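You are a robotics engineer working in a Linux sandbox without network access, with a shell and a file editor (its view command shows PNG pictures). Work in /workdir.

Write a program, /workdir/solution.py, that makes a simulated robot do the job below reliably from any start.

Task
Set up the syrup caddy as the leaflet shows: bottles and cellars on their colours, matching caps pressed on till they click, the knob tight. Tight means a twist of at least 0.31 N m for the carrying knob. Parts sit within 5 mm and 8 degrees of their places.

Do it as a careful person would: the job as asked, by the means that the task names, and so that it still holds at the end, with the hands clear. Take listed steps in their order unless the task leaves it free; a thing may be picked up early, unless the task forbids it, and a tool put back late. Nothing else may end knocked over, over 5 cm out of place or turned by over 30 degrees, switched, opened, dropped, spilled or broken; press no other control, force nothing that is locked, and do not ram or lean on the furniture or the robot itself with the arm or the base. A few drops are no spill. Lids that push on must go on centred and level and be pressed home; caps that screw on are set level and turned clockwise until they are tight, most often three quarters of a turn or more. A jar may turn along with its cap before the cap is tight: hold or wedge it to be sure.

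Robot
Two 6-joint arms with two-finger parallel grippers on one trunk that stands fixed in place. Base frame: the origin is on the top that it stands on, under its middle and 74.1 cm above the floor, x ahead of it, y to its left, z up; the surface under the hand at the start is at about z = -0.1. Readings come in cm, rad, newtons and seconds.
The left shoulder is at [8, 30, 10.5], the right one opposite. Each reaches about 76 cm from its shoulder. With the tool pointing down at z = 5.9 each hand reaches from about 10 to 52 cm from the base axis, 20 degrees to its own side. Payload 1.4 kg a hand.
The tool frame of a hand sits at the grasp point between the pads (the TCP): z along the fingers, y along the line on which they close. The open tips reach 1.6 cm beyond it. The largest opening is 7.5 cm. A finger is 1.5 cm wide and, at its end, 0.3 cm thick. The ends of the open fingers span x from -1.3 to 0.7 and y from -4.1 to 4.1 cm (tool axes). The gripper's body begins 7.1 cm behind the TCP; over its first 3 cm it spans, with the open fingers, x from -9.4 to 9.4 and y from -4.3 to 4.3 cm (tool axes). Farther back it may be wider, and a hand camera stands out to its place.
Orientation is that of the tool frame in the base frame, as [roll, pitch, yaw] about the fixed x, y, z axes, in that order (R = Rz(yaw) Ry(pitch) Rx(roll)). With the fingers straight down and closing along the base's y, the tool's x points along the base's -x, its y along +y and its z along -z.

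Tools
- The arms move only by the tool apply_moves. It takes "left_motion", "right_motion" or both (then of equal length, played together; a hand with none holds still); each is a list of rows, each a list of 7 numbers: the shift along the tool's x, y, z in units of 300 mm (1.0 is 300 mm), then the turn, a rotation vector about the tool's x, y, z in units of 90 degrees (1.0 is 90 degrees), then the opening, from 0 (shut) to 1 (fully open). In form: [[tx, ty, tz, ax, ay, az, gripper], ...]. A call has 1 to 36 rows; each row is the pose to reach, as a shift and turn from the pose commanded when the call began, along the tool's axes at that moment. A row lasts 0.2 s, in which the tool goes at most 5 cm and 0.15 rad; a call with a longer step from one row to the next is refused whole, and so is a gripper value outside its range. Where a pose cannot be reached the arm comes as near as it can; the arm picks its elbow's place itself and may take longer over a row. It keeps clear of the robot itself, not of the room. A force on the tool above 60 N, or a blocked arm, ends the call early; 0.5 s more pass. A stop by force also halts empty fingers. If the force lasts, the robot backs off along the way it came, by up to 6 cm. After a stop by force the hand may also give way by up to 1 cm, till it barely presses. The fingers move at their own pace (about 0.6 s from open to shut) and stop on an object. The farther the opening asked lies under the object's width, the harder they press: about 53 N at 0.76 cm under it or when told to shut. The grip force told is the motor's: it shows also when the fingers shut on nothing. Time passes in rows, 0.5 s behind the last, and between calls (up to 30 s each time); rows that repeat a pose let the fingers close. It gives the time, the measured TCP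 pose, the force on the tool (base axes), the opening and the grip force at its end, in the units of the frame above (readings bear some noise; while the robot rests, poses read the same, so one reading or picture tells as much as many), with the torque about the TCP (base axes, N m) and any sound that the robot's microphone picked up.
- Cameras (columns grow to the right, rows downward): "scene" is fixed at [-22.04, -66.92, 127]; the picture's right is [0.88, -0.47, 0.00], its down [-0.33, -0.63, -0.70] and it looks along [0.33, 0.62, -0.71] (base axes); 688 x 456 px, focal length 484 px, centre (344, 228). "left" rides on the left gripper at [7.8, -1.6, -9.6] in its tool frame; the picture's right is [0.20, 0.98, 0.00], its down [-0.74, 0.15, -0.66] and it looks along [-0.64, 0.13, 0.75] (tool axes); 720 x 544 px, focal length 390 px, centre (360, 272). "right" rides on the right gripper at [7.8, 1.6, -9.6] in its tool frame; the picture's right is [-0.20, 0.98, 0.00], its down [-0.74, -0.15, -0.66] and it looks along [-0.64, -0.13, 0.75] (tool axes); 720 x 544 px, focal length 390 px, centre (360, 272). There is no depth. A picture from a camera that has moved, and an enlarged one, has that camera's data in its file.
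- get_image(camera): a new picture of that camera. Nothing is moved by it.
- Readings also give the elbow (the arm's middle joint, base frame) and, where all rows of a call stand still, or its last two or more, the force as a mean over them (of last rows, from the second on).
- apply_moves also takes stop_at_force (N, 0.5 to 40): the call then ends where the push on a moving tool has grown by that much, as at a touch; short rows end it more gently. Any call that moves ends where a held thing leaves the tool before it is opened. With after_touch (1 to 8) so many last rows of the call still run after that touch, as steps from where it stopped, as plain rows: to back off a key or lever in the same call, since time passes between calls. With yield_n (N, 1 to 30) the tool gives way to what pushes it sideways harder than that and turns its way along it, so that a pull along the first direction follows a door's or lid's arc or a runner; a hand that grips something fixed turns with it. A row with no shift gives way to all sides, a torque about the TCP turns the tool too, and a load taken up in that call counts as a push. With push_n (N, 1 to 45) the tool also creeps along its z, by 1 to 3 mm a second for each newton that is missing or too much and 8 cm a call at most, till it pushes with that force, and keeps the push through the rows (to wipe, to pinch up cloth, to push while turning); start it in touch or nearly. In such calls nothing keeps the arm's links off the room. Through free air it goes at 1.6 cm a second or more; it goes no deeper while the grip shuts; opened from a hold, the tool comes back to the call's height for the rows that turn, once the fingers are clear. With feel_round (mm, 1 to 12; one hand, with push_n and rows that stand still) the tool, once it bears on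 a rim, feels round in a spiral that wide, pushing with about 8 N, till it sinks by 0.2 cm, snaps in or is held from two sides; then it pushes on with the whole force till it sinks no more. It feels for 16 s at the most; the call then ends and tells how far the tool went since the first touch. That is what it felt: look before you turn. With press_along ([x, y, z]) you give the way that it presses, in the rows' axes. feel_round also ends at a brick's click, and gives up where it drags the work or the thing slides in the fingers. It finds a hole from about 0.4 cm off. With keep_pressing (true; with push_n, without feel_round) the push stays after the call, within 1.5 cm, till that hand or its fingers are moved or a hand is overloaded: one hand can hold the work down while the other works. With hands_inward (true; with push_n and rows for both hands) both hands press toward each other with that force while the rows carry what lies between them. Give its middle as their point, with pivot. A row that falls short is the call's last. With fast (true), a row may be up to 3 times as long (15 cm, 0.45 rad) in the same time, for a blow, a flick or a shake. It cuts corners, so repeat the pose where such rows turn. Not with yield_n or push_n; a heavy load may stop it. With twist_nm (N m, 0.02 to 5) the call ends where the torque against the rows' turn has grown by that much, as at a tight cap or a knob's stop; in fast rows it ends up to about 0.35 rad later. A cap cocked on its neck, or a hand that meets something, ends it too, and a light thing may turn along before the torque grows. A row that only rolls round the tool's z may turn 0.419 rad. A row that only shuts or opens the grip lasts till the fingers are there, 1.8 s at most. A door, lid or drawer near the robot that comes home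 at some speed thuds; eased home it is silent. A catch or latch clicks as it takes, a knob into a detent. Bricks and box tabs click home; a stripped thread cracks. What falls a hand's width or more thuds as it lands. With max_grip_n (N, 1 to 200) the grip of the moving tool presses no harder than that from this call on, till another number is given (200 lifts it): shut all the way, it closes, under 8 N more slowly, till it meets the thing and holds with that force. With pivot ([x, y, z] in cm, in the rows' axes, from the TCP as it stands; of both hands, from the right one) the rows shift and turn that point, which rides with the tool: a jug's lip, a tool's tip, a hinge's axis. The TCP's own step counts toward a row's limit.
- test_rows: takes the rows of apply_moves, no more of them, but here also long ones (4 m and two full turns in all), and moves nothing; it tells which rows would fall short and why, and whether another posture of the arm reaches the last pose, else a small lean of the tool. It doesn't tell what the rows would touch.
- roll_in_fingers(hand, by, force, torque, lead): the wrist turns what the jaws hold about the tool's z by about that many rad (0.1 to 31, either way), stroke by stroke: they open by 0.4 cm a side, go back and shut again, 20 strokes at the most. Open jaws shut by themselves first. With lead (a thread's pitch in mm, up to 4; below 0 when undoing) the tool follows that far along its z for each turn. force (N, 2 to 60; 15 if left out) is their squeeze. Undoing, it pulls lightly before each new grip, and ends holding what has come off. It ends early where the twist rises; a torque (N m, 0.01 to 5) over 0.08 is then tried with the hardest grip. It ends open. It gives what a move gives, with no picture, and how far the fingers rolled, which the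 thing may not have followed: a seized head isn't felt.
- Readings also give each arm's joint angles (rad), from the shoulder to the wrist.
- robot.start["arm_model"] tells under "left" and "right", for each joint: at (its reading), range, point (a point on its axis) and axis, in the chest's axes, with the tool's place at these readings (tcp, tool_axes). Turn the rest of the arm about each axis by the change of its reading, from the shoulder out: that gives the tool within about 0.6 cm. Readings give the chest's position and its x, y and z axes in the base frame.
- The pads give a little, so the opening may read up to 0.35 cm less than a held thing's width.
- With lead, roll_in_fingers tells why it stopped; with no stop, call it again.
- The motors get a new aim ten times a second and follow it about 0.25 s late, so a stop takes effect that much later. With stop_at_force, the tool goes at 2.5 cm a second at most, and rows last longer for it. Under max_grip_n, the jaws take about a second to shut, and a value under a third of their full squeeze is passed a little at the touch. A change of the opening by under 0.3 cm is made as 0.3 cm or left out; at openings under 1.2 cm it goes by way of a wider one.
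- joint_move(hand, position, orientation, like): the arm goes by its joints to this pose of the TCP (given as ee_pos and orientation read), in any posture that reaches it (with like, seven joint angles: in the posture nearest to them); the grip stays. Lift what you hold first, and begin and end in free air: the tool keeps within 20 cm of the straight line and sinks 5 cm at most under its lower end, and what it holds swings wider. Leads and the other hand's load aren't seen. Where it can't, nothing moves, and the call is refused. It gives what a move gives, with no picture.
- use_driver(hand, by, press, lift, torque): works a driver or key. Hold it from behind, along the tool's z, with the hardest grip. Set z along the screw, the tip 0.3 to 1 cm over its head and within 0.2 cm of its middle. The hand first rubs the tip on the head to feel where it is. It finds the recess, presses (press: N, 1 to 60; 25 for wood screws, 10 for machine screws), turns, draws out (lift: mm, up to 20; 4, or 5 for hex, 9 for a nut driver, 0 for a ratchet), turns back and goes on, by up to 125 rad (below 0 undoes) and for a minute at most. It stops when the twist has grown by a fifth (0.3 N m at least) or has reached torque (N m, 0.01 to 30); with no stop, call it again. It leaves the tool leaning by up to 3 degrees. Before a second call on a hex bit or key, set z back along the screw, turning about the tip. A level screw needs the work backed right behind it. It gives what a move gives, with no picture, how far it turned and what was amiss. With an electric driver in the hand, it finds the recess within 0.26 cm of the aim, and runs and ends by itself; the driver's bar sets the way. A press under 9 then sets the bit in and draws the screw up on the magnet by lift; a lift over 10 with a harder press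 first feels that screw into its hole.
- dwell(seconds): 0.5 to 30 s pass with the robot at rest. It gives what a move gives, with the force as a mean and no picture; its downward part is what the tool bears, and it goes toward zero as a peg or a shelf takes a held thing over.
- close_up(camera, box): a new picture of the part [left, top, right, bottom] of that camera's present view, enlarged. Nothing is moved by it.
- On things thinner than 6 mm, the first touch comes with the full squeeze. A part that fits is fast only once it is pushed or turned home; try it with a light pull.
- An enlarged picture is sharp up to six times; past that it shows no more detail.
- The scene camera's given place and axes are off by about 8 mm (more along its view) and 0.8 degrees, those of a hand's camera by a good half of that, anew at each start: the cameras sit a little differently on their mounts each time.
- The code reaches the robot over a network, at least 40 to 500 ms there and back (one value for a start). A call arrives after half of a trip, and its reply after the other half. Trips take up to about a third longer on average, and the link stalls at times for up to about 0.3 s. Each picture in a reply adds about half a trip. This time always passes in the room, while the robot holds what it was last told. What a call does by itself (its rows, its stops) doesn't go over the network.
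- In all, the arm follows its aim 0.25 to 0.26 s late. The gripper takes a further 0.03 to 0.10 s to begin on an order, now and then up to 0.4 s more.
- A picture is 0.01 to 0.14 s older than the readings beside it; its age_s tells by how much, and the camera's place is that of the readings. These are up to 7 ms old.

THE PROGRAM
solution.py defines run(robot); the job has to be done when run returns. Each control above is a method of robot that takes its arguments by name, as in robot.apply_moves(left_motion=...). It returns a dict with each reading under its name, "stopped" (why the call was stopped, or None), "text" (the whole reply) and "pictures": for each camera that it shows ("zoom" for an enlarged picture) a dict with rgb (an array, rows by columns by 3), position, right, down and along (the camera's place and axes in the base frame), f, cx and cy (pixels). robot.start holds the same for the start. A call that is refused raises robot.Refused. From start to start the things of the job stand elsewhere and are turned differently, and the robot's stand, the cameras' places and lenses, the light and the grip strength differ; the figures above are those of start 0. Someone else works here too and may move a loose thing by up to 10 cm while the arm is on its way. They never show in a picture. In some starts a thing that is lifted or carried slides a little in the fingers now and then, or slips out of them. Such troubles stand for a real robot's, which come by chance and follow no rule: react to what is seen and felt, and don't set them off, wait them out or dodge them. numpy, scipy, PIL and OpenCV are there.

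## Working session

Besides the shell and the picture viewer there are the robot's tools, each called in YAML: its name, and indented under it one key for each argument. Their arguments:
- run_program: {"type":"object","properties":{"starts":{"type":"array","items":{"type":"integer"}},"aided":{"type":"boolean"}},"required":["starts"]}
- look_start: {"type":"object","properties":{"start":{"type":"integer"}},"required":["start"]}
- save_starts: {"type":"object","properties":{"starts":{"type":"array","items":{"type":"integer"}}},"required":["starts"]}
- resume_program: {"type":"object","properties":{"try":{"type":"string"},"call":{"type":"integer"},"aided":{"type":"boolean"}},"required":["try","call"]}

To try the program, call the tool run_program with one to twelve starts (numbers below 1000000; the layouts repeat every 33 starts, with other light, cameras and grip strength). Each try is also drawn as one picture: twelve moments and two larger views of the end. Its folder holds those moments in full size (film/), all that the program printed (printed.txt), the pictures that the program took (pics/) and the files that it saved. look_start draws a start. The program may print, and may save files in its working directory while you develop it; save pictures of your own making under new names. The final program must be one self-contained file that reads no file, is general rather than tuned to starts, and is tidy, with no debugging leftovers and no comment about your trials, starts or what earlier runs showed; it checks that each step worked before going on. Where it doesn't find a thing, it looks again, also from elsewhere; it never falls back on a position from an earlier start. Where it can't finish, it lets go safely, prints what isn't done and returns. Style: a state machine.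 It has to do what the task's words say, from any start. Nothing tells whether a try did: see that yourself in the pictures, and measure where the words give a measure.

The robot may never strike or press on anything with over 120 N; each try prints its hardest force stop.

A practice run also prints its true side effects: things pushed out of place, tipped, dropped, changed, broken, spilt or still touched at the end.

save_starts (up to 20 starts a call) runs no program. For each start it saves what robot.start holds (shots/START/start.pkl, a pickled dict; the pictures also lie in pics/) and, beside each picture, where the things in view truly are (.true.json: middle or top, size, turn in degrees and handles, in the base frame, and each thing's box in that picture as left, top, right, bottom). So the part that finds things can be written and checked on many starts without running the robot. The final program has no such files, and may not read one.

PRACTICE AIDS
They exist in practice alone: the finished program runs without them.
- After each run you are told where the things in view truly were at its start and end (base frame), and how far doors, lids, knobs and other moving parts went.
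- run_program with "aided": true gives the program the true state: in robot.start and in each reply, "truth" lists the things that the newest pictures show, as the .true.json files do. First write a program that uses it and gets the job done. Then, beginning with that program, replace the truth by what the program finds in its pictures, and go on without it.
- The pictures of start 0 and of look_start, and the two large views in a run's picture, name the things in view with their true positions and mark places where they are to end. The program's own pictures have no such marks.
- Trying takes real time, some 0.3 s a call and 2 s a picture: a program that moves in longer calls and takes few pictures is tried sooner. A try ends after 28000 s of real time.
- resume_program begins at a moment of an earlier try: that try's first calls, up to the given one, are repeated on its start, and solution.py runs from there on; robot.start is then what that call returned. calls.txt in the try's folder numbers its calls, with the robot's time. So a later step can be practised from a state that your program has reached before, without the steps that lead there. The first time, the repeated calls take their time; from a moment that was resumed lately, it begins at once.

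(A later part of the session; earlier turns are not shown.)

View /workdir/pics/m.png

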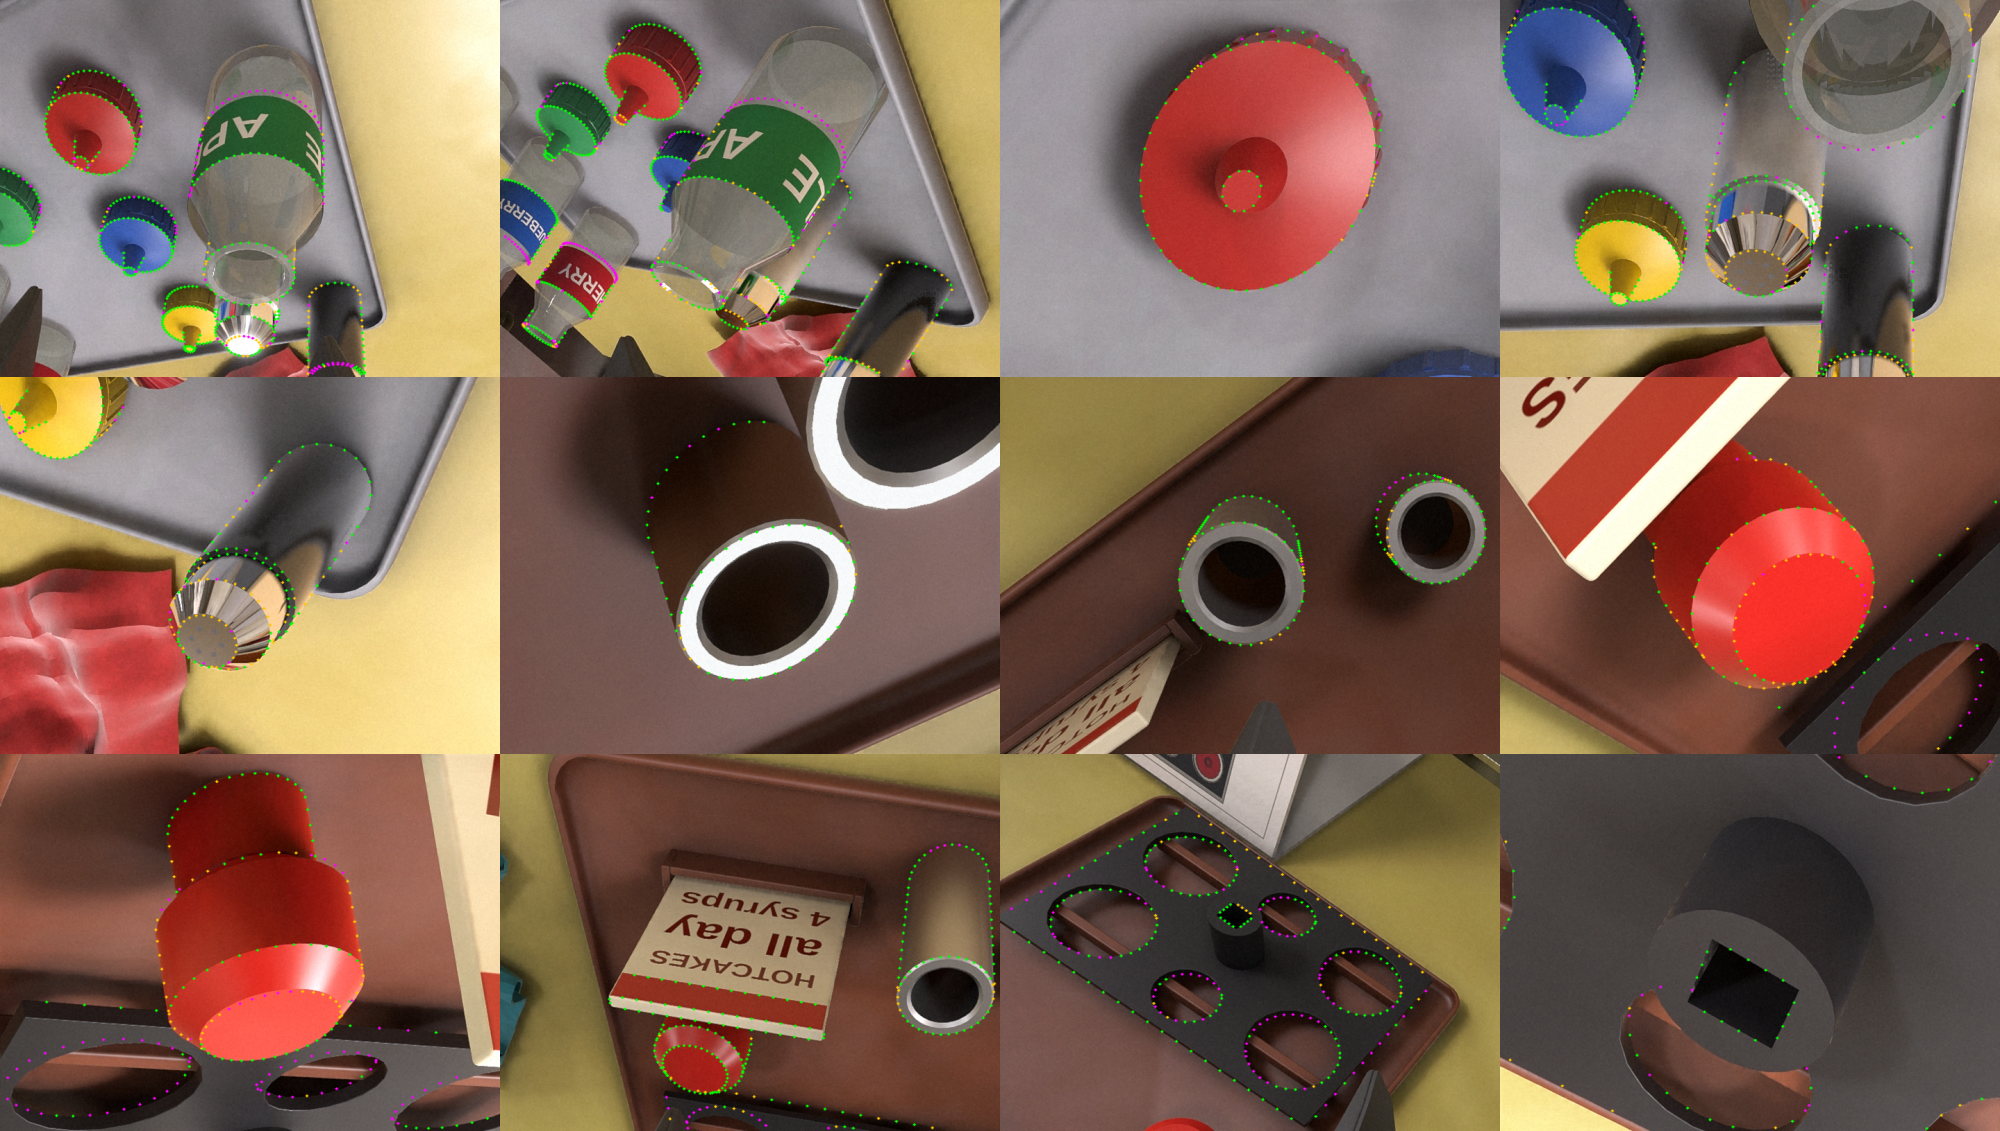

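```bash
cd /workdir && ls -la . dev runs && cat dev/p0_geom.py
```

```text
.:
total 40
drwxr-xr-x  7 agent agent  4096 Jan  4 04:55 .
drwxr-xr-x 22 root  root   4096 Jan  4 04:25 ..
drwxr-xr-x  2 agent agent  4096 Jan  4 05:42 dev
drwxr-xr-x  2 agent agent  4096 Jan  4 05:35 pics
drwxr-xr-x 10 agent agent  4096 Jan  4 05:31 runs
drwxr-xr-x 22 agent agent  4096 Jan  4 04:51 shots
-rw-r--r--  1 agent agent 11448 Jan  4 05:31 solution.py
drwxr-xr-x  3 agent agent  4096 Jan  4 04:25 start0

dev:
total 188880
drwxr-xr-x 2 agent agent     4096 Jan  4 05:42 .
drwxr-xr-x 7 agent agent     4096 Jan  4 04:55 ..
-rw-r--r-- 1 agent agent    41100 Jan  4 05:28 D.pkl
-rw-r--r-- 1 agent agent     2588 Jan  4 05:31 cal12.pkl
-rw-r--r-- 1 agent agent      321 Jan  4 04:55 common.py
-rw-r--r-- 1 agent agent      915 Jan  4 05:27 err0.py
-rw-r--r-- 1 agent agent      980 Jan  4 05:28 err1.py
-rw-r--r-- 1 agent agent     2322 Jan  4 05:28 err2.py
-rw-r--r-- 1 agent agent     5243 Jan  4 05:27 fit0.py
-rw-r--r-- 1 agent agent     1902 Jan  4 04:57 kin.py
-rw-r--r-- 1 agent agent      918 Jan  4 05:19 leaf.py
-rw-r--r-- 1 agent agent     3443 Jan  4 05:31 mkprobe3.py
-rw-r--r-- 1 agent agent      705 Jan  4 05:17 mont.py
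-rw-r--r-- 1 agent agent 96612597 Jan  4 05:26 obs.pkl
-rw-r--r-- 1 agent agent 96615862 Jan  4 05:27 obs2.pkl
-rw-r--r-- 1 agent agent     1176 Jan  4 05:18 ov_grip.py
-rw-r--r-- 1 agent agent     5910 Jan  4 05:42 p0_geom.py
-rw-r--r-- 1 agent agent    11083 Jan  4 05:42 p1_shapes.py
-rw-r--r-- 1 agent agent     9125 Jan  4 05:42 p2_vision.py
-rw-r--r-- 1 agent agent     2119 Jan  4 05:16 probe1.py
-rw-r--r-- 1 agent agent     3570 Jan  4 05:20 probe2.py
-rw-r--r-- 1 agent agent     1912 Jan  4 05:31 probe3.py
-rw-r--r-- 1 agent agent     4286 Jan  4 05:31 probe3_data.py
-rw-r--r-- 1 agent agent     1821 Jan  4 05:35 prof.py
-rw-r--r-- 1 agent agent      751 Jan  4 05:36 prof2.py
-rw-r--r-- 1 agent agent      395 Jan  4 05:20 t1.py
-rw-r--r-- 1 agent agent      798 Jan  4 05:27 t2.py
-rw-r--r-- 1 agent agent     1688 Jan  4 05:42 t3.py
-rw-r--r-- 1 agent agent      621 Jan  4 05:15 ws.py

runs:
total 40
drwxr-xr-x 10 agent agent 4096 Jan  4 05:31 .
drwxr-xr-x  7 agent agent 4096 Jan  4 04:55 ..
drwxr-xr-x  3 agent agent 4096 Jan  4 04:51 002_start1
drwxr-xr-x  4 agent agent 4096 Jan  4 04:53 003_start3
drwxr-xr-x  4 agent agent 4096 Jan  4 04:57 004_start4
drwxr-xr-x  4 agent agent 4096 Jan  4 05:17 005_start4
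drwxr-xr-x  4 agent agent 4096 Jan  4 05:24 006_start0
drwxr-xr-x  4 agent agent 4096 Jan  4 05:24 006_start12
drwxr-xr-x  4 agent agent 4096 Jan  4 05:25 006_start17
drwxr-xr-x  4 agent agent 4096 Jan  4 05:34 007_start12
import itertools
import time

import cv2
import numpy as np
from scipy import ndimage
from scipy.spatial import ConvexHull
from scipy.spatial.transform import Rotation

# Lengths are in cm, angles in rad; poses are 4 x 4 matrices.
DEG = np.pi / 180
UP = np.array([0.0, 0.0, 1.0])
HANDS = ("left", "right")


# ---------------------------------------------------------------- geometry

def unit(v):
    v = np.asarray(v, float)
    return v / np.maximum(np.linalg.norm(v, axis=-1, keepdims=True), 1e-12)


def wrap(angle, period=2 * np.pi):
    return (angle + period / 2) % period - period / 2


def shift(x=0.0, y=0.0, z=0.0):
    """A pure translation; the arguments may be arrays."""
    xyz = np.stack(np.broadcast_arrays(x, y, z), -1)
    T = np.broadcast_to(np.eye(4), xyz.shape[:-1] + (4, 4)).copy()
    T[..., :3, 3] = xyz
    return T


def turn(axis, angle):
    """A pure rotation about the x (0), y (1) or z (2) axis; the angle may be an array."""
    c, s = np.cos(angle), np.sin(angle)
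    T = np.broadcast_to(np.eye(4), np.shape(c) + (4, 4)).copy()
    i, j = (axis + 1) % 3, (axis + 2) % 3
    T[..., i, i], T[..., j, j], T[..., i, j], T[..., j, i] = c, c, -s, s
    return T


def from_vector(v):
    """The poses with translation v[:3] and rotation vector v[3:]."""
    v = np.array(v, float)
    T = shift(v[..., 0], v[..., 1], v[..., 2])
    T[..., :3, :3] = Rotation.from_rotvec(v[..., 3:6]).as_matrix()
    return T


def to_vector(T):
    return np.concatenate([T[..., :3, 3], Rotation.from_matrix(T[..., :3, :3]).as_rotvec()], -1)


def inverse(T):
    out = np.array(T)
    out[..., :3, :3] = np.swapaxes(T[..., :3, :3], -1, -2)
    out[..., :3, 3] = -np.einsum("...ij,...j->...i", out[..., :3, :3], T[..., :3, 3])
    return out


def apply(T, points):
    points = np.asarray(points, float)
    if points.ndim == 1:
        return T[..., :3, :3] @ points + T[..., :3, 3]
    return points @ np.swapaxes(T[..., :3, :3], -1, -2) + T[..., None, :3, 3]


def adjoint(T):
    """Carries a small motion (shift, turn) from the frame T into its parent frame."""
    R, out = T[:3, :3], np.zeros((6, 6))
    out[:3, :3] = out[3:, 3:] = R
    out[:3, 3:] = np.cross(T[:3, 3], R.T).T
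    return out


def spread(shifts, turns_in_degrees):
    """The covariance of a pose that is uncertain by so much along and about its axes."""
    return np.diag(np.r_[np.broadcast_to(shifts, 3), np.broadcast_to(turns_in_degrees, 3) * DEG] ** 2)


def lean_of(T):
    return np.arccos(np.clip(T[2, 2], -1, 1))


def yaw_of(T):
    return np.arctan2(T[1, 0], T[0, 0])


def hand_turn(yaw, tilt):
    """Fingers down, swung forward by tilt towards the heading yaw; they close level."""
    return turn(2, yaw) @ turn(1, np.pi - np.asarray(tilt))


def read_pose(reply, hand):
    T = shift(*reply[hand + "_ee_pos"])
    T[:3, :3] = Rotation.from_euler("xyz", reply[hand + "_orientation"]).as_matrix()
    return T


# -------------------------------------------------------------- kinematics

class Chain:
    """One arm: base yaw, shoulder, elbow, wrist pitch, wrist yaw and roll."""

    def __init__(self, start, hand):
        model = start["arm_model"][hand]
        at, point = np.array(model["at"]), np.array(model["point"]) + start["chest position"]
        axes = np.array(model["tool_axes"])
        tcp = np.array(model["tcp"]) + start["chest position"]
        self.foot = np.r_[point[0, :2], 0.0]
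        self.shoulder = np.array([np.linalg.norm(point[1, :2] - point[0, :2]), 0.0, point[1, 2]])
        self.upper = np.linalg.norm(point[3] - point[1])
        self.fore = np.linalg.norm(point[4] - point[3])
        self.bend = np.arccos(unit(point[3] - point[1]) @ unit(point[4] - point[3])) - at[3]
        self.wrist = (point[5] - point[4]) @ axes[2]
        self.tool = np.array([(tcp - point[6]) @ axes[0], 0.0, (tcp - point[5]) @ axes[2]])
        span = np.array(model["range"])
        self.high = np.array([2.4, span[1, 1], span[3, 1], span[4, 1], np.ptp(span[5]) / 2, span[6, 1]])
        self.low = np.array([-2.4, span[1, 0], 0.12 - self.bend, span[4, 0], -self.high[4], span[6, 0]])

    def frames(self, q):
        """The frames at the shoulder, elbow, wrist pitch, wrist centre and tool."""
        q = np.moveaxis(np.asarray(q, float), -1, 0)
        shoulder = shift(*self.foot) @ turn(2, q[0]) @ shift(*self.shoulder) @ turn(1, q[1])
        elbow = shoulder @ shift(z=self.upper) @ turn(1, q[2] + self.bend)
        pitch = elbow @ shift(z=self.fore) @ turn(1, q[3] - self.bend)
        centre = pitch @ shift(z=self.wrist) @ turn(0, q[4])
        return shoulder, elbow, pitch, centre, centre @ turn(2, q[5]) @ shift(*self.tool)

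    def forward(self, q):
        return self.frames(q)[-1]

    def solve(self, T):
        """The joints for tool poses; out of reach gives an elbow angle below its limit."""
        centre = apply(T, -self.tool) - self.foot
        yaw = np.arctan2(centre[..., 1], centre[..., 0])
        R = (turn(2, -yaw) @ T)[..., :3, :3]
        pitch = np.arctan2(R[..., 0, 2], R[..., 2, 2]) % (2 * np.pi)
        side = -np.arcsin(np.clip(R[..., 1, 2], -1, 1))
        roll = np.arctan2(R[..., 1, 0], R[..., 1, 1])
        x = np.hypot(centre[..., 0], centre[..., 1]) - self.shoulder[0] - self.wrist * np.sin(pitch)
        z = centre[..., 2] - self.shoulder[2] - self.wrist * np.cos(pitch)
        cosine = (x * x + z * z - self.upper ** 2 - self.fore ** 2) / (2 * self.upper * self.fore)
        fold = np.arccos(np.clip(cosine, -1, 1))
        lift = np.arctan2(x, z) - np.arctan2(self.fore * np.sin(fold), self.upper + self.fore * np.cos(fold))
        elbow = fold - self.bend - np.maximum(cosine - 1, 0)
        return np.stack([yaw, lift, elbow, pitch - lift - fold + self.bend, side, roll], -1)

    def room(self, q):
        """How far the joints are from their nearest limit."""
        return np.minimum(q - self.low, self.high - q).min(-1)
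```

```bash
cd /workdir && cat dev/p1_shapes.py dev/p2_vision.py
```

```text
from p0_geom import *  # DEV


# ------------------------------------------------------------------ shapes

# How the colour changes across an edge, from outside a painted face to inside it.
TINT = {None: (0, 0, 0), "red": (0.9, -0.7, -0.3), "green": (-1.0, 0.8, 0.2), "blue": (-0.7, -0.3, 1.0),
        "yellow": (0.55, 0.45, -1.0), "black": (-0.58, -0.58, -0.58), "white": (0.58, 0.58, 0.58)}
# Hue, its tolerance and the least saturation of the paints.
PAINT = {"red": (358, 17, 0.5), "yellow": (48, 13, 0.55), "green": (143, 35, 0.3), "blue": (222, 20, 0.4)}

BASE_HEIGHT = 1.2       # the caddy's frame is at the foot of its post, on top of its base
POST_TOP, POST_SHOULDER = 13.3, 11.8
SLOT_Y, SLOT_TOP = 7.8, 1.6
PLATE_THICKNESS = 0.3
TRAY_FLOOR, TRAY_RIBS = 0.4, 1.3
SPOTS = {"blue": (-6.0, 3.1), "green": (6.0, 3.1), "yellow": (-6.0, -3.1), "red": (6.0, -3.1),
         "black": (0.0, 4.0), "white": (0.0, -4.0)}


def circle(n):
    angle = (np.arange(n) + 0.5) * 2 * np.pi / n
    return np.stack([np.cos(angle), np.sin(angle), np.zeros(n)], 1)


class Solid:
    """A convex body; round holes along z let the sight through."""

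    def __init__(self, corners, holes=()):
        self.corners = np.array(corners, float)
        self.planes = np.unique(ConvexHull(self.corners).equations.round(5), axis=0)
        self.holes = holes

    @classmethod
    def box(cls, xs, ys, zs, holes=()):
        return cls(list(itertools.product(xs, ys, zs)), holes)

    @classmethod
    def lathe(cls, *profile):
        return cls(np.vstack([circle(12) * r + UP * z for r, z in profile]))

    def distance(self, points):
        return (points @ self.planes[:, :3].T + self.planes[:, 3]).max(-1)

    def hides(self, eye, points, grow):
        """Whether the body, grown by so much, lies between the eye and each point."""
        start = points @ self.planes[:, :3].T + self.planes[:, 3] - grow
        rate = (eye - points) @ self.planes[:, :3].T
        cross = -start / np.where(np.abs(rate) < 1e-9, 1e-9, rate)
        enter = np.where(rate < -1e-9, cross, 0.0).max(1)
        leave = np.where(rate >= -1e-9, cross, 1.0).min(1)
        hidden = enter < leave
        for x, y, radius in self.holes:
            ends = [points + t[:, None] * (eye - points) for t in (enter, np.maximum(enter, leave))]
            hidden &= np.maximum(*[np.hypot(p[:, 0] - x, p[:, 1] - y) for p in ends]) > radius - grow
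        return hidden


class Shape:
    """What a thing looks like (its edges and painted faces) and the room it takes."""

    def __init__(self, *solids, symmetry=0.0):
        self.solids, self.symmetry = solids, symmetry
        corners = np.vstack([solid.corners for solid in solids])
        self.low, self.high = corners.min(0), corners.max(0)
        self.middle = (self.low + self.high) / 2
        self.reach = np.linalg.norm(corners - self.middle, axis=1).max()
        self.edges, self.flanks, self.faces, self.marks = [], [], [], []

    def add_edge(self, points, along, outward, tint, facing, wall):
        """An edge. facing 1 or -1 keeps its near or far part; where a wall below it shows, its foot counts."""
        size = np.ones((len(points), 1))
        self.edges.append(np.hstack([points, along * size, outward * size, TINT[tint] * size,
                                     facing * size, wall * size]))

    def ring(self, r, z, tint=None, at=(0, 0), outward=(1, 0), facing=0, wall=0.0, n=36, mark=False):
        radial = circle(n)
        self.add_edge(np.r_[at, z] + r * radial, np.cross(UP, radial),
                      outward[0] * radial + outward[1] * UP, tint, facing, wall)
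        if mark:
            self.marks.append((r, z))
        return self

    def line(self, a, b, outward, tint=None, facing=0, wall=0.0, n=8):
        steps = (np.arange(n)[:, None] + 1.0) / (n + 1)
        along = np.subtract(b, a)
        self.add_edge(a + steps * along, unit(along), np.array(outward), tint, facing, wall)
        return self

    def frame(self, half_x, half_y, z, tint=None, y=0.0, wall=0.0, n=(8, 8)):
        for s in (-1, 1):
            self.line((-half_x, y + s * half_y, z), (half_x, y + s * half_y, z), (0, s, 0), tint, wall=wall, n=n[0])
            self.line((s * half_x, y - half_y, z), (s * half_x, y + half_y, z), (s, 0, 0), tint, wall=wall, n=n[1])
        return self

    def flank(self, r0, z0, r1, z1, tint=None, n=6):
        """The two outlines of a cone or cylinder."""
        steps = (np.arange(n) + 0.5) / n
        self.flanks.append((r0 + steps * (r1 - r0), z0 + steps * (z1 - z0), (r1 - r0) / (z1 - z0), tint))
        return self

    def face(self, paint, r, z, at=(0, 0)):
        self.faces.append((paint, np.r_[at, z] + r * circle(12)))
        return self

    def outline(self, eye):
        """Points on the edges as seen from the eye, with their direction, outward normal and tint."""
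        rows = np.vstack(self.edges)
        level = np.cross(rows[:, 3:6], UP)
        level *= np.where((level * rows[:, 6:9]).sum(1) < -1e-6, -1, 1)[:, None]
        near = np.sign(((eye - rows[:, :3]) * level).sum(1))
        rows[:, 2] -= rows[:, 13] * (near > 0)
        rows = [rows[rows[:, 12] * near >= 0, :12]]
        away, bearing = np.hypot(eye[0], eye[1]), np.arctan2(eye[1], eye[0])
        for r, z, slope, tint in self.flanks:
            cosine = (r[0] + slope * (eye[2] - z[0])) / max(away, 1e-6)
            for side in (-1, 1) if abs(cosine) < 0.9 else ():
                radial = turn(2, bearing + side * np.arccos(cosine))[:3, 0]
                rest = np.r_[unit(slope * radial + UP), unit(radial - slope * UP), TINT[tint]]
                rows.append(np.hstack([np.outer(r, radial) + np.outer(z, UP), np.tile(rest, (len(r), 1))]))
        return np.vstack(rows)

    def hides(self, eye, points, grow):
        rays, to_middle = unit(points - eye), self.middle - eye
        close = np.linalg.norm(np.cross(rays, to_middle), axis=1) < self.reach + 0.5
        hidden = np.zeros(len(points), bool)
        if close.any():
            hidden[close] = np.any([solid.hides(eye, points[close], grow) for solid in self.solids], 0)
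        return hidden

    def skin(self):
        """Points over the surface, to test a carried thing against the room."""
        points = []
        for solid in self.solids:
            c = solid.corners
            apart = np.linalg.norm(c[:, None] - c[None], axis=2)
            for i, j in zip(*np.nonzero(np.triu(apart > 1.9))):
                if (np.abs(c[i] - c[j]) > 0.01).sum() == 1:
                    points.append(np.linspace(c[i], c[j], int(apart[i, j] / 1.5) + 2)[1:-1])
            points.append(c)
            for x, y, radius in solid.holes:
                points.append(np.r_[x, y, c[:, 2].min()] + circle(6) * radius * 0.8)
        return np.vstack(points)


def caddy_shape():
    shape = Shape(Solid.box((-9.5, 9.5), (-6.7, 6.7), (-BASE_HEIGHT, 0)),
                  Solid.box((-0.6, 0.6), (-0.6, 0.6), (0, POST_SHOULDER)),
                  Solid.lathe((0.4, POST_SHOULDER), (0.4, POST_TOP)),
                  Solid.box((-3.35, 3.35), (SLOT_Y - 0.53, SLOT_Y + 0.53), (-BASE_HEIGHT, SLOT_TOP)),
                  symmetry=2 * np.pi)
    for colour, at in SPOTS.items():
        shape.ring(2.185 if colour in PAINT else 1.425, 0, colour, at, n=40 if colour in PAINT else 28)
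        if colour in PAINT:
            shape.face(colour, 1.5, 0, at)
    return shape


def spacer_shape(height):
    shape = Shape(Solid.lathe((1.3, 0), (1.3, height)))
    shape.ring(1.27, height, "white", mark=True).ring(0.92, height - 0.1, "black", mark=True)
    return shape.flank(1.3, 0.1, 1.3, height - 0.1, n=int(2 * height) + 1).ring(1.3, 0.03, facing=1)


def plate_shape():
    top = PLATE_THICKNESS
    holes = [(*at, 2.42 if colour in PAINT else 1.62) for colour, at in SPOTS.items()]
    shape = Shape(Solid.box((-9.2, 9.2), (-6.3, 6.3), (0, top), holes), Solid.lathe((1.3, top), (1.3, 3.2)),
                  symmetry=np.pi)
    for x, y, r in holes:
        shape.ring(r, top, "black", (x, y), outward=(-1, 0), wall=top, n=32 if r > 2 else 24)
    return shape.frame(9.2, 6.3, top, "black", wall=top, n=(20, 14)).frame(0.63, 0.63, 3.2, "black", n=(4, 4))


def cellar_shape():
    shape = Shape(Solid.lathe((1.5, 0), (1.5, 5.55)), Solid.lathe((1.35, 5.55), (1.35, 6.7), (0.78, 7.4)))
    shape.ring(0.78, 7.4, n=24, mark=True).ring(1.35, 6.7, mark=True).ring(1.35, 5.55, facing=1)
    shape.ring(1.5, 5.55, mark=True).flank(1.35, 5.6, 1.35, 6.7, n=3)
    return shape.flank(1.5, 0.2, 1.5, 5.5, n=12).ring(1.5, 0.03, facing=1, n=24)


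def knob_shape():
    shape = Shape(Solid.lathe((1.3, 0), (1.3, 1.75)), Solid.lathe((1.8, 1.75), (1.8, 3.35), (1.3, 3.9)))
    shape.ring(1.3, 3.9, mark=True).ring(1.8, 3.35, facing=1).ring(1.8, 3.35, "red", facing=-1, mark=True)
    shape.ring(1.8, 1.75, facing=1).ring(1.3, 0, "red", facing=1)
    shape.flank(1.8, 1.75, 1.8, 3.35, "red").flank(1.3, 0, 1.3, 1.75, "red").flank(1.8, 3.35, 1.3, 3.9, "red", n=2)
    return shape.face("red", 0.9, 3.9).face("red", 1.82, 2.6)


def bottle_shape(colour):
    shape = Shape(Solid.lathe((2.3, 0), (2.3, 6.8), (1.42, 8.1)), Solid.lathe((1.45, 8.1), (1.45, 9.6)))
    shape.ring(2.33, 6.55, colour, outward=(0.01, 1), facing=1, n=56)
    shape.ring(2.33, 3.15, colour, outward=(0.01, -1), facing=1, n=56)
    shape.flank(2.33, 3.15, 2.33, 6.55, colour, n=10).ring(1.45, 9.55, mark=True).flank(1.42, 8.2, 1.42, 9.4, n=3)
    return shape.face(colour, 2.34, 3.6).face(colour, 2.34, 6.1)


def cap_shape(colour):
    shape = Shape(Solid.lathe((1.92, 0), (1.92, 1.55), (0.56, 1.95)), Solid.lathe((0.56, 1.95), (0.3, 3.3)))
    shape.ring(1.9, 1.55, facing=1, n=48).ring(1.9, 1.55, colour, facing=-1, n=48, mark=True)
    shape.ring(1.9, 0, colour, facing=1, n=48).ring(0.3, 3.3, n=12)
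    shape.flank(1.93, 0.1, 1.93, 1.5, colour, n=4).flank(0.56, 1.95, 0.3, 3.3, n=4)
    return shape.face(colour, 1.4, 1.75).face(colour, 1.94, 0.8)


def sign_shape():
    shape = Shape(Solid.box((-3, 3), (-0.2, 0.2), (0, 7.5)), symmetry=np.pi)
    for s in (-1, 1):
        y = 0.2 * s
        shape.line((-3, y, 7.5), (3, y, 7.5), (0, s, 0), "white", n=14)
        shape.line((3 * s, -0.2, 7.5), (3 * s, 0.2, 7.5), (s, 0, 0), "white", n=2)
        shape.line((-3, y, 6.5), (3, y, 6.5), (0, 0.01 * s, 1), "white", facing=1, n=14)
        shape.faces.append(("red", np.linspace((-2.5, 1.1 * y, 7), (2.5, 1.1 * y, 7), 8)))
    return shape


# The outline of a finger in the tool frame: x, z and its thickness there.
FINGER = ((0.5, 1.6, 0.3), (-0.8, 1.6, 0.3), (0.9, -1.5, 1.0), (-3.9, -1.5, 0.6), (1.3, -5.8, 2.5), (-7.5, -5.0, 2.0))


def hand_shape(opening):
    """The fingers and the gripper's body, as they hide things from the hand's camera."""
    solids = [Solid.box((-9.4, 1.0), (-4.3, 4.3), (-9.0, -7.1))]
    for s in (-1, 1):
        inner = s * opening / 2
        solids.append(Solid([(x, inner + s * t, z) for x, z, thick in FINGER for t in (0, thick)]))
        solids.append(Solid.box((-9.5, 1.3), (inner, inner + s * 2.5), (-7.1, -5.0)))
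    return Shape(*solids)
from p1_shapes import *  # DEV


# ------------------------------------------------------------------ vision

def camera_pose(picture):
    T = shift(*picture["position"])
    u, _, vt = np.linalg.svd(np.array([picture[axis] for axis in ("right", "down", "along")]).T)
    T[:3, :3] = u @ vt
    return T


class Fit:
    """A shape's pose in a camera's frame, and how well the picture bears it out."""

    def __init__(self, pose, seen=0, matched=0, paint=1.0, rows=None):
        self.pose, self.seen, self.matched, self.paint, self.rows = pose, seen, matched, paint, rows
        self.quality = matched / max(seen, 1) * min(1.0, paint / 0.6)


class View:
    """A picture, and the fitting of shapes to its edges. Poses here are in the camera's frame."""

    def __init__(self, picture):
        self.rgb = picture["rgb"]
        self.f, self.centre = picture["f"], np.array([picture["cx"], picture["cy"]]) - 0.5
        self.size = np.array(self.rgb.shape[1::-1])
        self.layers = {}

    def layer(self, blur):
        if blur not in self.layers:
            self.layers[blur] = cv2.GaussianBlur(self.rgb.astype(np.float32), (0, 0), blur)
        return self.layers[blur]

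    def project(self, points):
        return points[..., :2] / np.maximum(points[..., 2:], 0.1) * self.f + self.centre

    def inside(self, uv, border=3):
        return ((uv > border) & (uv < self.size - 1 - border)).all(-1)

    def sample(self, uv, blur=0.8):
        flat = uv.reshape(-1, uv.shape[-2], 2).astype(np.float32)
        colours = cv2.remap(self.layer(blur), flat, None, cv2.INTER_LINEAR, borderMode=cv2.BORDER_REPLICATE)
        return colours.reshape(uv.shape[:-1] + (3,))

    def visible(self, points, blockers, own=None):
        """Which of these points show; own is the (shape, pose) that they lie on."""
        clear = self.inside(self.project(points)) & (points[:, 2] > 2)
        for shape, pose, grow in list(blockers) + ([(*own, -0.06)] if own else []):
            if clear.any():
                local = inverse(pose)
                clear[clear] = ~shape.hides(local[:3, 3], apply(local, points[clear]), grow)
        return clear

    def outline(self, shape, pose, blockers):
        rows = shape.outline(inverse(pose)[:3, 3])
        return rows[self.visible(apply(pose, rows[:, :3]), blockers, (shape, pose))]

    def trace(self, rows, pose):
        """The edge points in the picture, with their directions along and across."""
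        uv = self.project(apply(pose, rows[:, :3]))
        along = unit(self.project(apply(pose, rows[:, :3] + 0.01 * rows[:, 3:6])) - uv)
        across = along[..., ::-1] * (-1, 1)
        outward = self.project(apply(pose, rows[:, :3] + 0.01 * rows[:, 6:9])) - uv
        return uv, along, across * np.where((across * outward).sum(-1) < 0, -1, 1)[..., None]

    @staticmethod
    def contrast(inner, outer, tint):
        step = inner - outer
        return np.where(tint.any(-1), (step * tint).sum(-1), np.sqrt((step * step).sum(-1)))

    def search(self, shape, pose, blockers, offsets, step):
        """The poses among pose @ offsets (about step cm apart) whose edges agree best with the picture."""
        rows = self.outline(shape, pose, blockers)
        if len(rows) < 8:
            return [pose]
        rows = rows[np.linspace(0, len(rows) - 1, min(len(rows), 90)).astype(int)]
        pixels = step * self.f / np.linalg.norm(apply(pose, shape.middle))
        blur = 0.8 * 2 ** int(np.clip(np.round(np.log2(pixels / 2.0)), 0, 3))
        poses = pose @ offsets
        _, along, across = self.trace(rows, pose)
        uv = self.project(apply(poses, rows[:, :3]))
        inner, outer, ahead, behind = (self.sample(uv + d * blur, blur) for d in (-across, across, along, -along))
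        normal, tangent = self.contrast(inner, outer, rows[:, 9:]), np.linalg.norm(ahead - behind, axis=-1)
        floor = 2.0 + 0.03 * (inner + outer).sum(-1) / 3
        score = (np.maximum(normal - 0.7 * tangent, 0) / (np.abs(normal) + floor) * self.inside(uv)).mean(1)
        best = []
        for _ in range(3):
            k = score.argmax()
            best.append(poses[k])
            score[np.abs(uv - uv[k]).max((1, 2)) < 2.2 * pixels] = -1
        return best

    def find_edges(self, rows, pose, reach):
        """The strongest edge within reach pixels of each point."""
        uv, along, across = self.trace(rows, pose)
        steps = np.arange(-reach - 1, reach + 1.1, 0.5)
        line = uv[:, None] + steps[:, None] * across[:, None]
        before, middle, after = (self.sample(line + k * along[:, None]) for k in (-1.2, 0, 1.2))
        colour = (before + middle + after) / 3
        strength = self.contrast(colour[:, :-2], colour[:, 2:], rows[:, None, 9:])
        steps = steps[1:-1]
        peak = (strength[:, 1:-1] >= strength[:, :-2]) & (strength[:, 1:-1] >= strength[:, 2:])
        k = (np.sqrt(np.maximum(strength[:, 1:-1], 0)) * peak * np.exp(-0.5 * (steps[1:-1] / reach) ** 2)).argmax(1) + 1
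        i = np.arange(len(k))
        a, b, c = strength[i, k - 1], strength[i, k], strength[i, k + 1]
        offset = steps[k] + 0.5 * np.clip(0.5 * (a - c) / np.minimum(a - 2 * b + c, -1e-6), -1, 1)
        sideways = np.linalg.norm(after[i, k + 1] - before[i, k + 1], axis=1) / 2.4
        clean = peak[i, k - 1] & (b > 2.5 + 0.02 * colour[i, k + 1].mean(1)) & (b > 1.7 * sideways)
        return uv + offset[:, None] * across, across, clean

    def fit(self, shape, pose, blockers, covariance, expected=None, reach=4.0):
        """Refine a pose on the edges; the covariance tells how far it may lie from the expected one."""
        expected = pose if expected is None else expected
        scale = self.f / np.linalg.norm(apply(pose, shape.middle))
        noise = 0.45 + 0.008 * scale
        prior = np.zeros((7, 7))
        prior[:6, :6], prior[6, 6] = np.linalg.inv(covariance), (0.5 * noise) ** -2
        swell = 0.0
        for stage, window in enumerate((reach * noise * 1.6, 4.0 * noise, 3.0 * noise)):
            if stage < 2:
                rows = self.outline(shape, pose, blockers)
            if len(rows) < 8:
                return Fit(pose)
            edge, across, clean = self.find_edges(rows, pose, window)
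            for _ in range(3):
                points = apply(pose, rows[:, :3])
                miss = ((self.project(points) - edge) * across).sum(1) + swell
                pull = np.c_[across, -(across * points[:, :2]).sum(1) / points[:, 2]] * self.f / points[:, 2:]
                pull = pull @ pose[:3, :3]
                slope = np.c_[pull, np.cross(rows[:, :3], pull), np.ones(len(rows))]
                weight = clean / (1 + (miss / (0.25 * window)) ** 2) / noise ** 2
                state = np.r_[to_vector(inverse(expected) @ pose), swell]
                change = -np.linalg.solve(slope.T @ (weight[:, None] * slope) + prior,
                                          slope.T @ (weight * miss) + prior @ state)
                pose, swell = pose @ from_vector(change[:6]), swell + change[6]
        miss += slope @ change
        matched = clean & (np.abs(miss) < 1.3 * noise)
        system = np.c_[slope[:, 6], slope[:, :6], miss] * np.sqrt(weight)[:, None]
        system = np.vstack([system, np.r_[1, np.zeros(6), swell] * np.sqrt(prior[6, 6])])
        return Fit(pose, len(rows), matched.sum(), self.painted(shape, pose, blockers),
                   np.linalg.qr(system, mode="r")[1:7, 1:])

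    def locate(self, shape, pose, blockers, covariance, offsets, step):
        """Search round a pose, then refine the best candidates."""
        fits = [self.fit(shape, start, blockers, covariance, pose)
                for start in self.search(shape, pose, blockers, offsets, step)]
        most = max(fit.seen for fit in fits)
        return max(fits, key=lambda fit: fit.quality * min(1.0, fit.seen / (0.8 * most + 1)))

    def painted(self, shape, pose, blockers):
        """The share of the shape's painted faces that shows the right colour."""
        hits = []
        for paint, points in shape.faces:
            points = apply(pose, points + 0.01 * UP)
            points = points[self.visible(points, blockers, (shape, pose))]
            if len(points):
                hits.append(has_paint(self.sample(self.project(points)[None]), paint)[0])
        return np.concatenate(hits).mean() if hits else 1.0


def has_paint(rgb, paint):
    hue, saturation, value = np.moveaxis(cv2.cvtColor(rgb / 255, cv2.COLOR_RGB2HSV), -1, 0)
    middle, tolerance, least = PAINT[paint]
    return (np.abs(wrap(hue - middle, 360)) < tolerance) & (saturation > least) & (value > 0.1)


def grid(step, x=0.0, y=0.0, z=0.0, pitch=0.0, yaw=0.0, lever=5.0, about=(0, 0, 0)):
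    """Pose offsets up to these bounds, about step cm apart for points at the lever's distance."""
    axes = [np.arange(-np.floor(bound / size + 0.5), np.floor(bound / size + 0.5) + 1) * size
            for bound, size in zip((x, y, z, 0, pitch, yaw), [step] * 3 + [step / lever] * 3)]
    offsets = from_vector(np.stack(np.meshgrid(*axes), -1).reshape(-1, 6))
    return shift(*about) @ offsets @ inverse(shift(*about))
```

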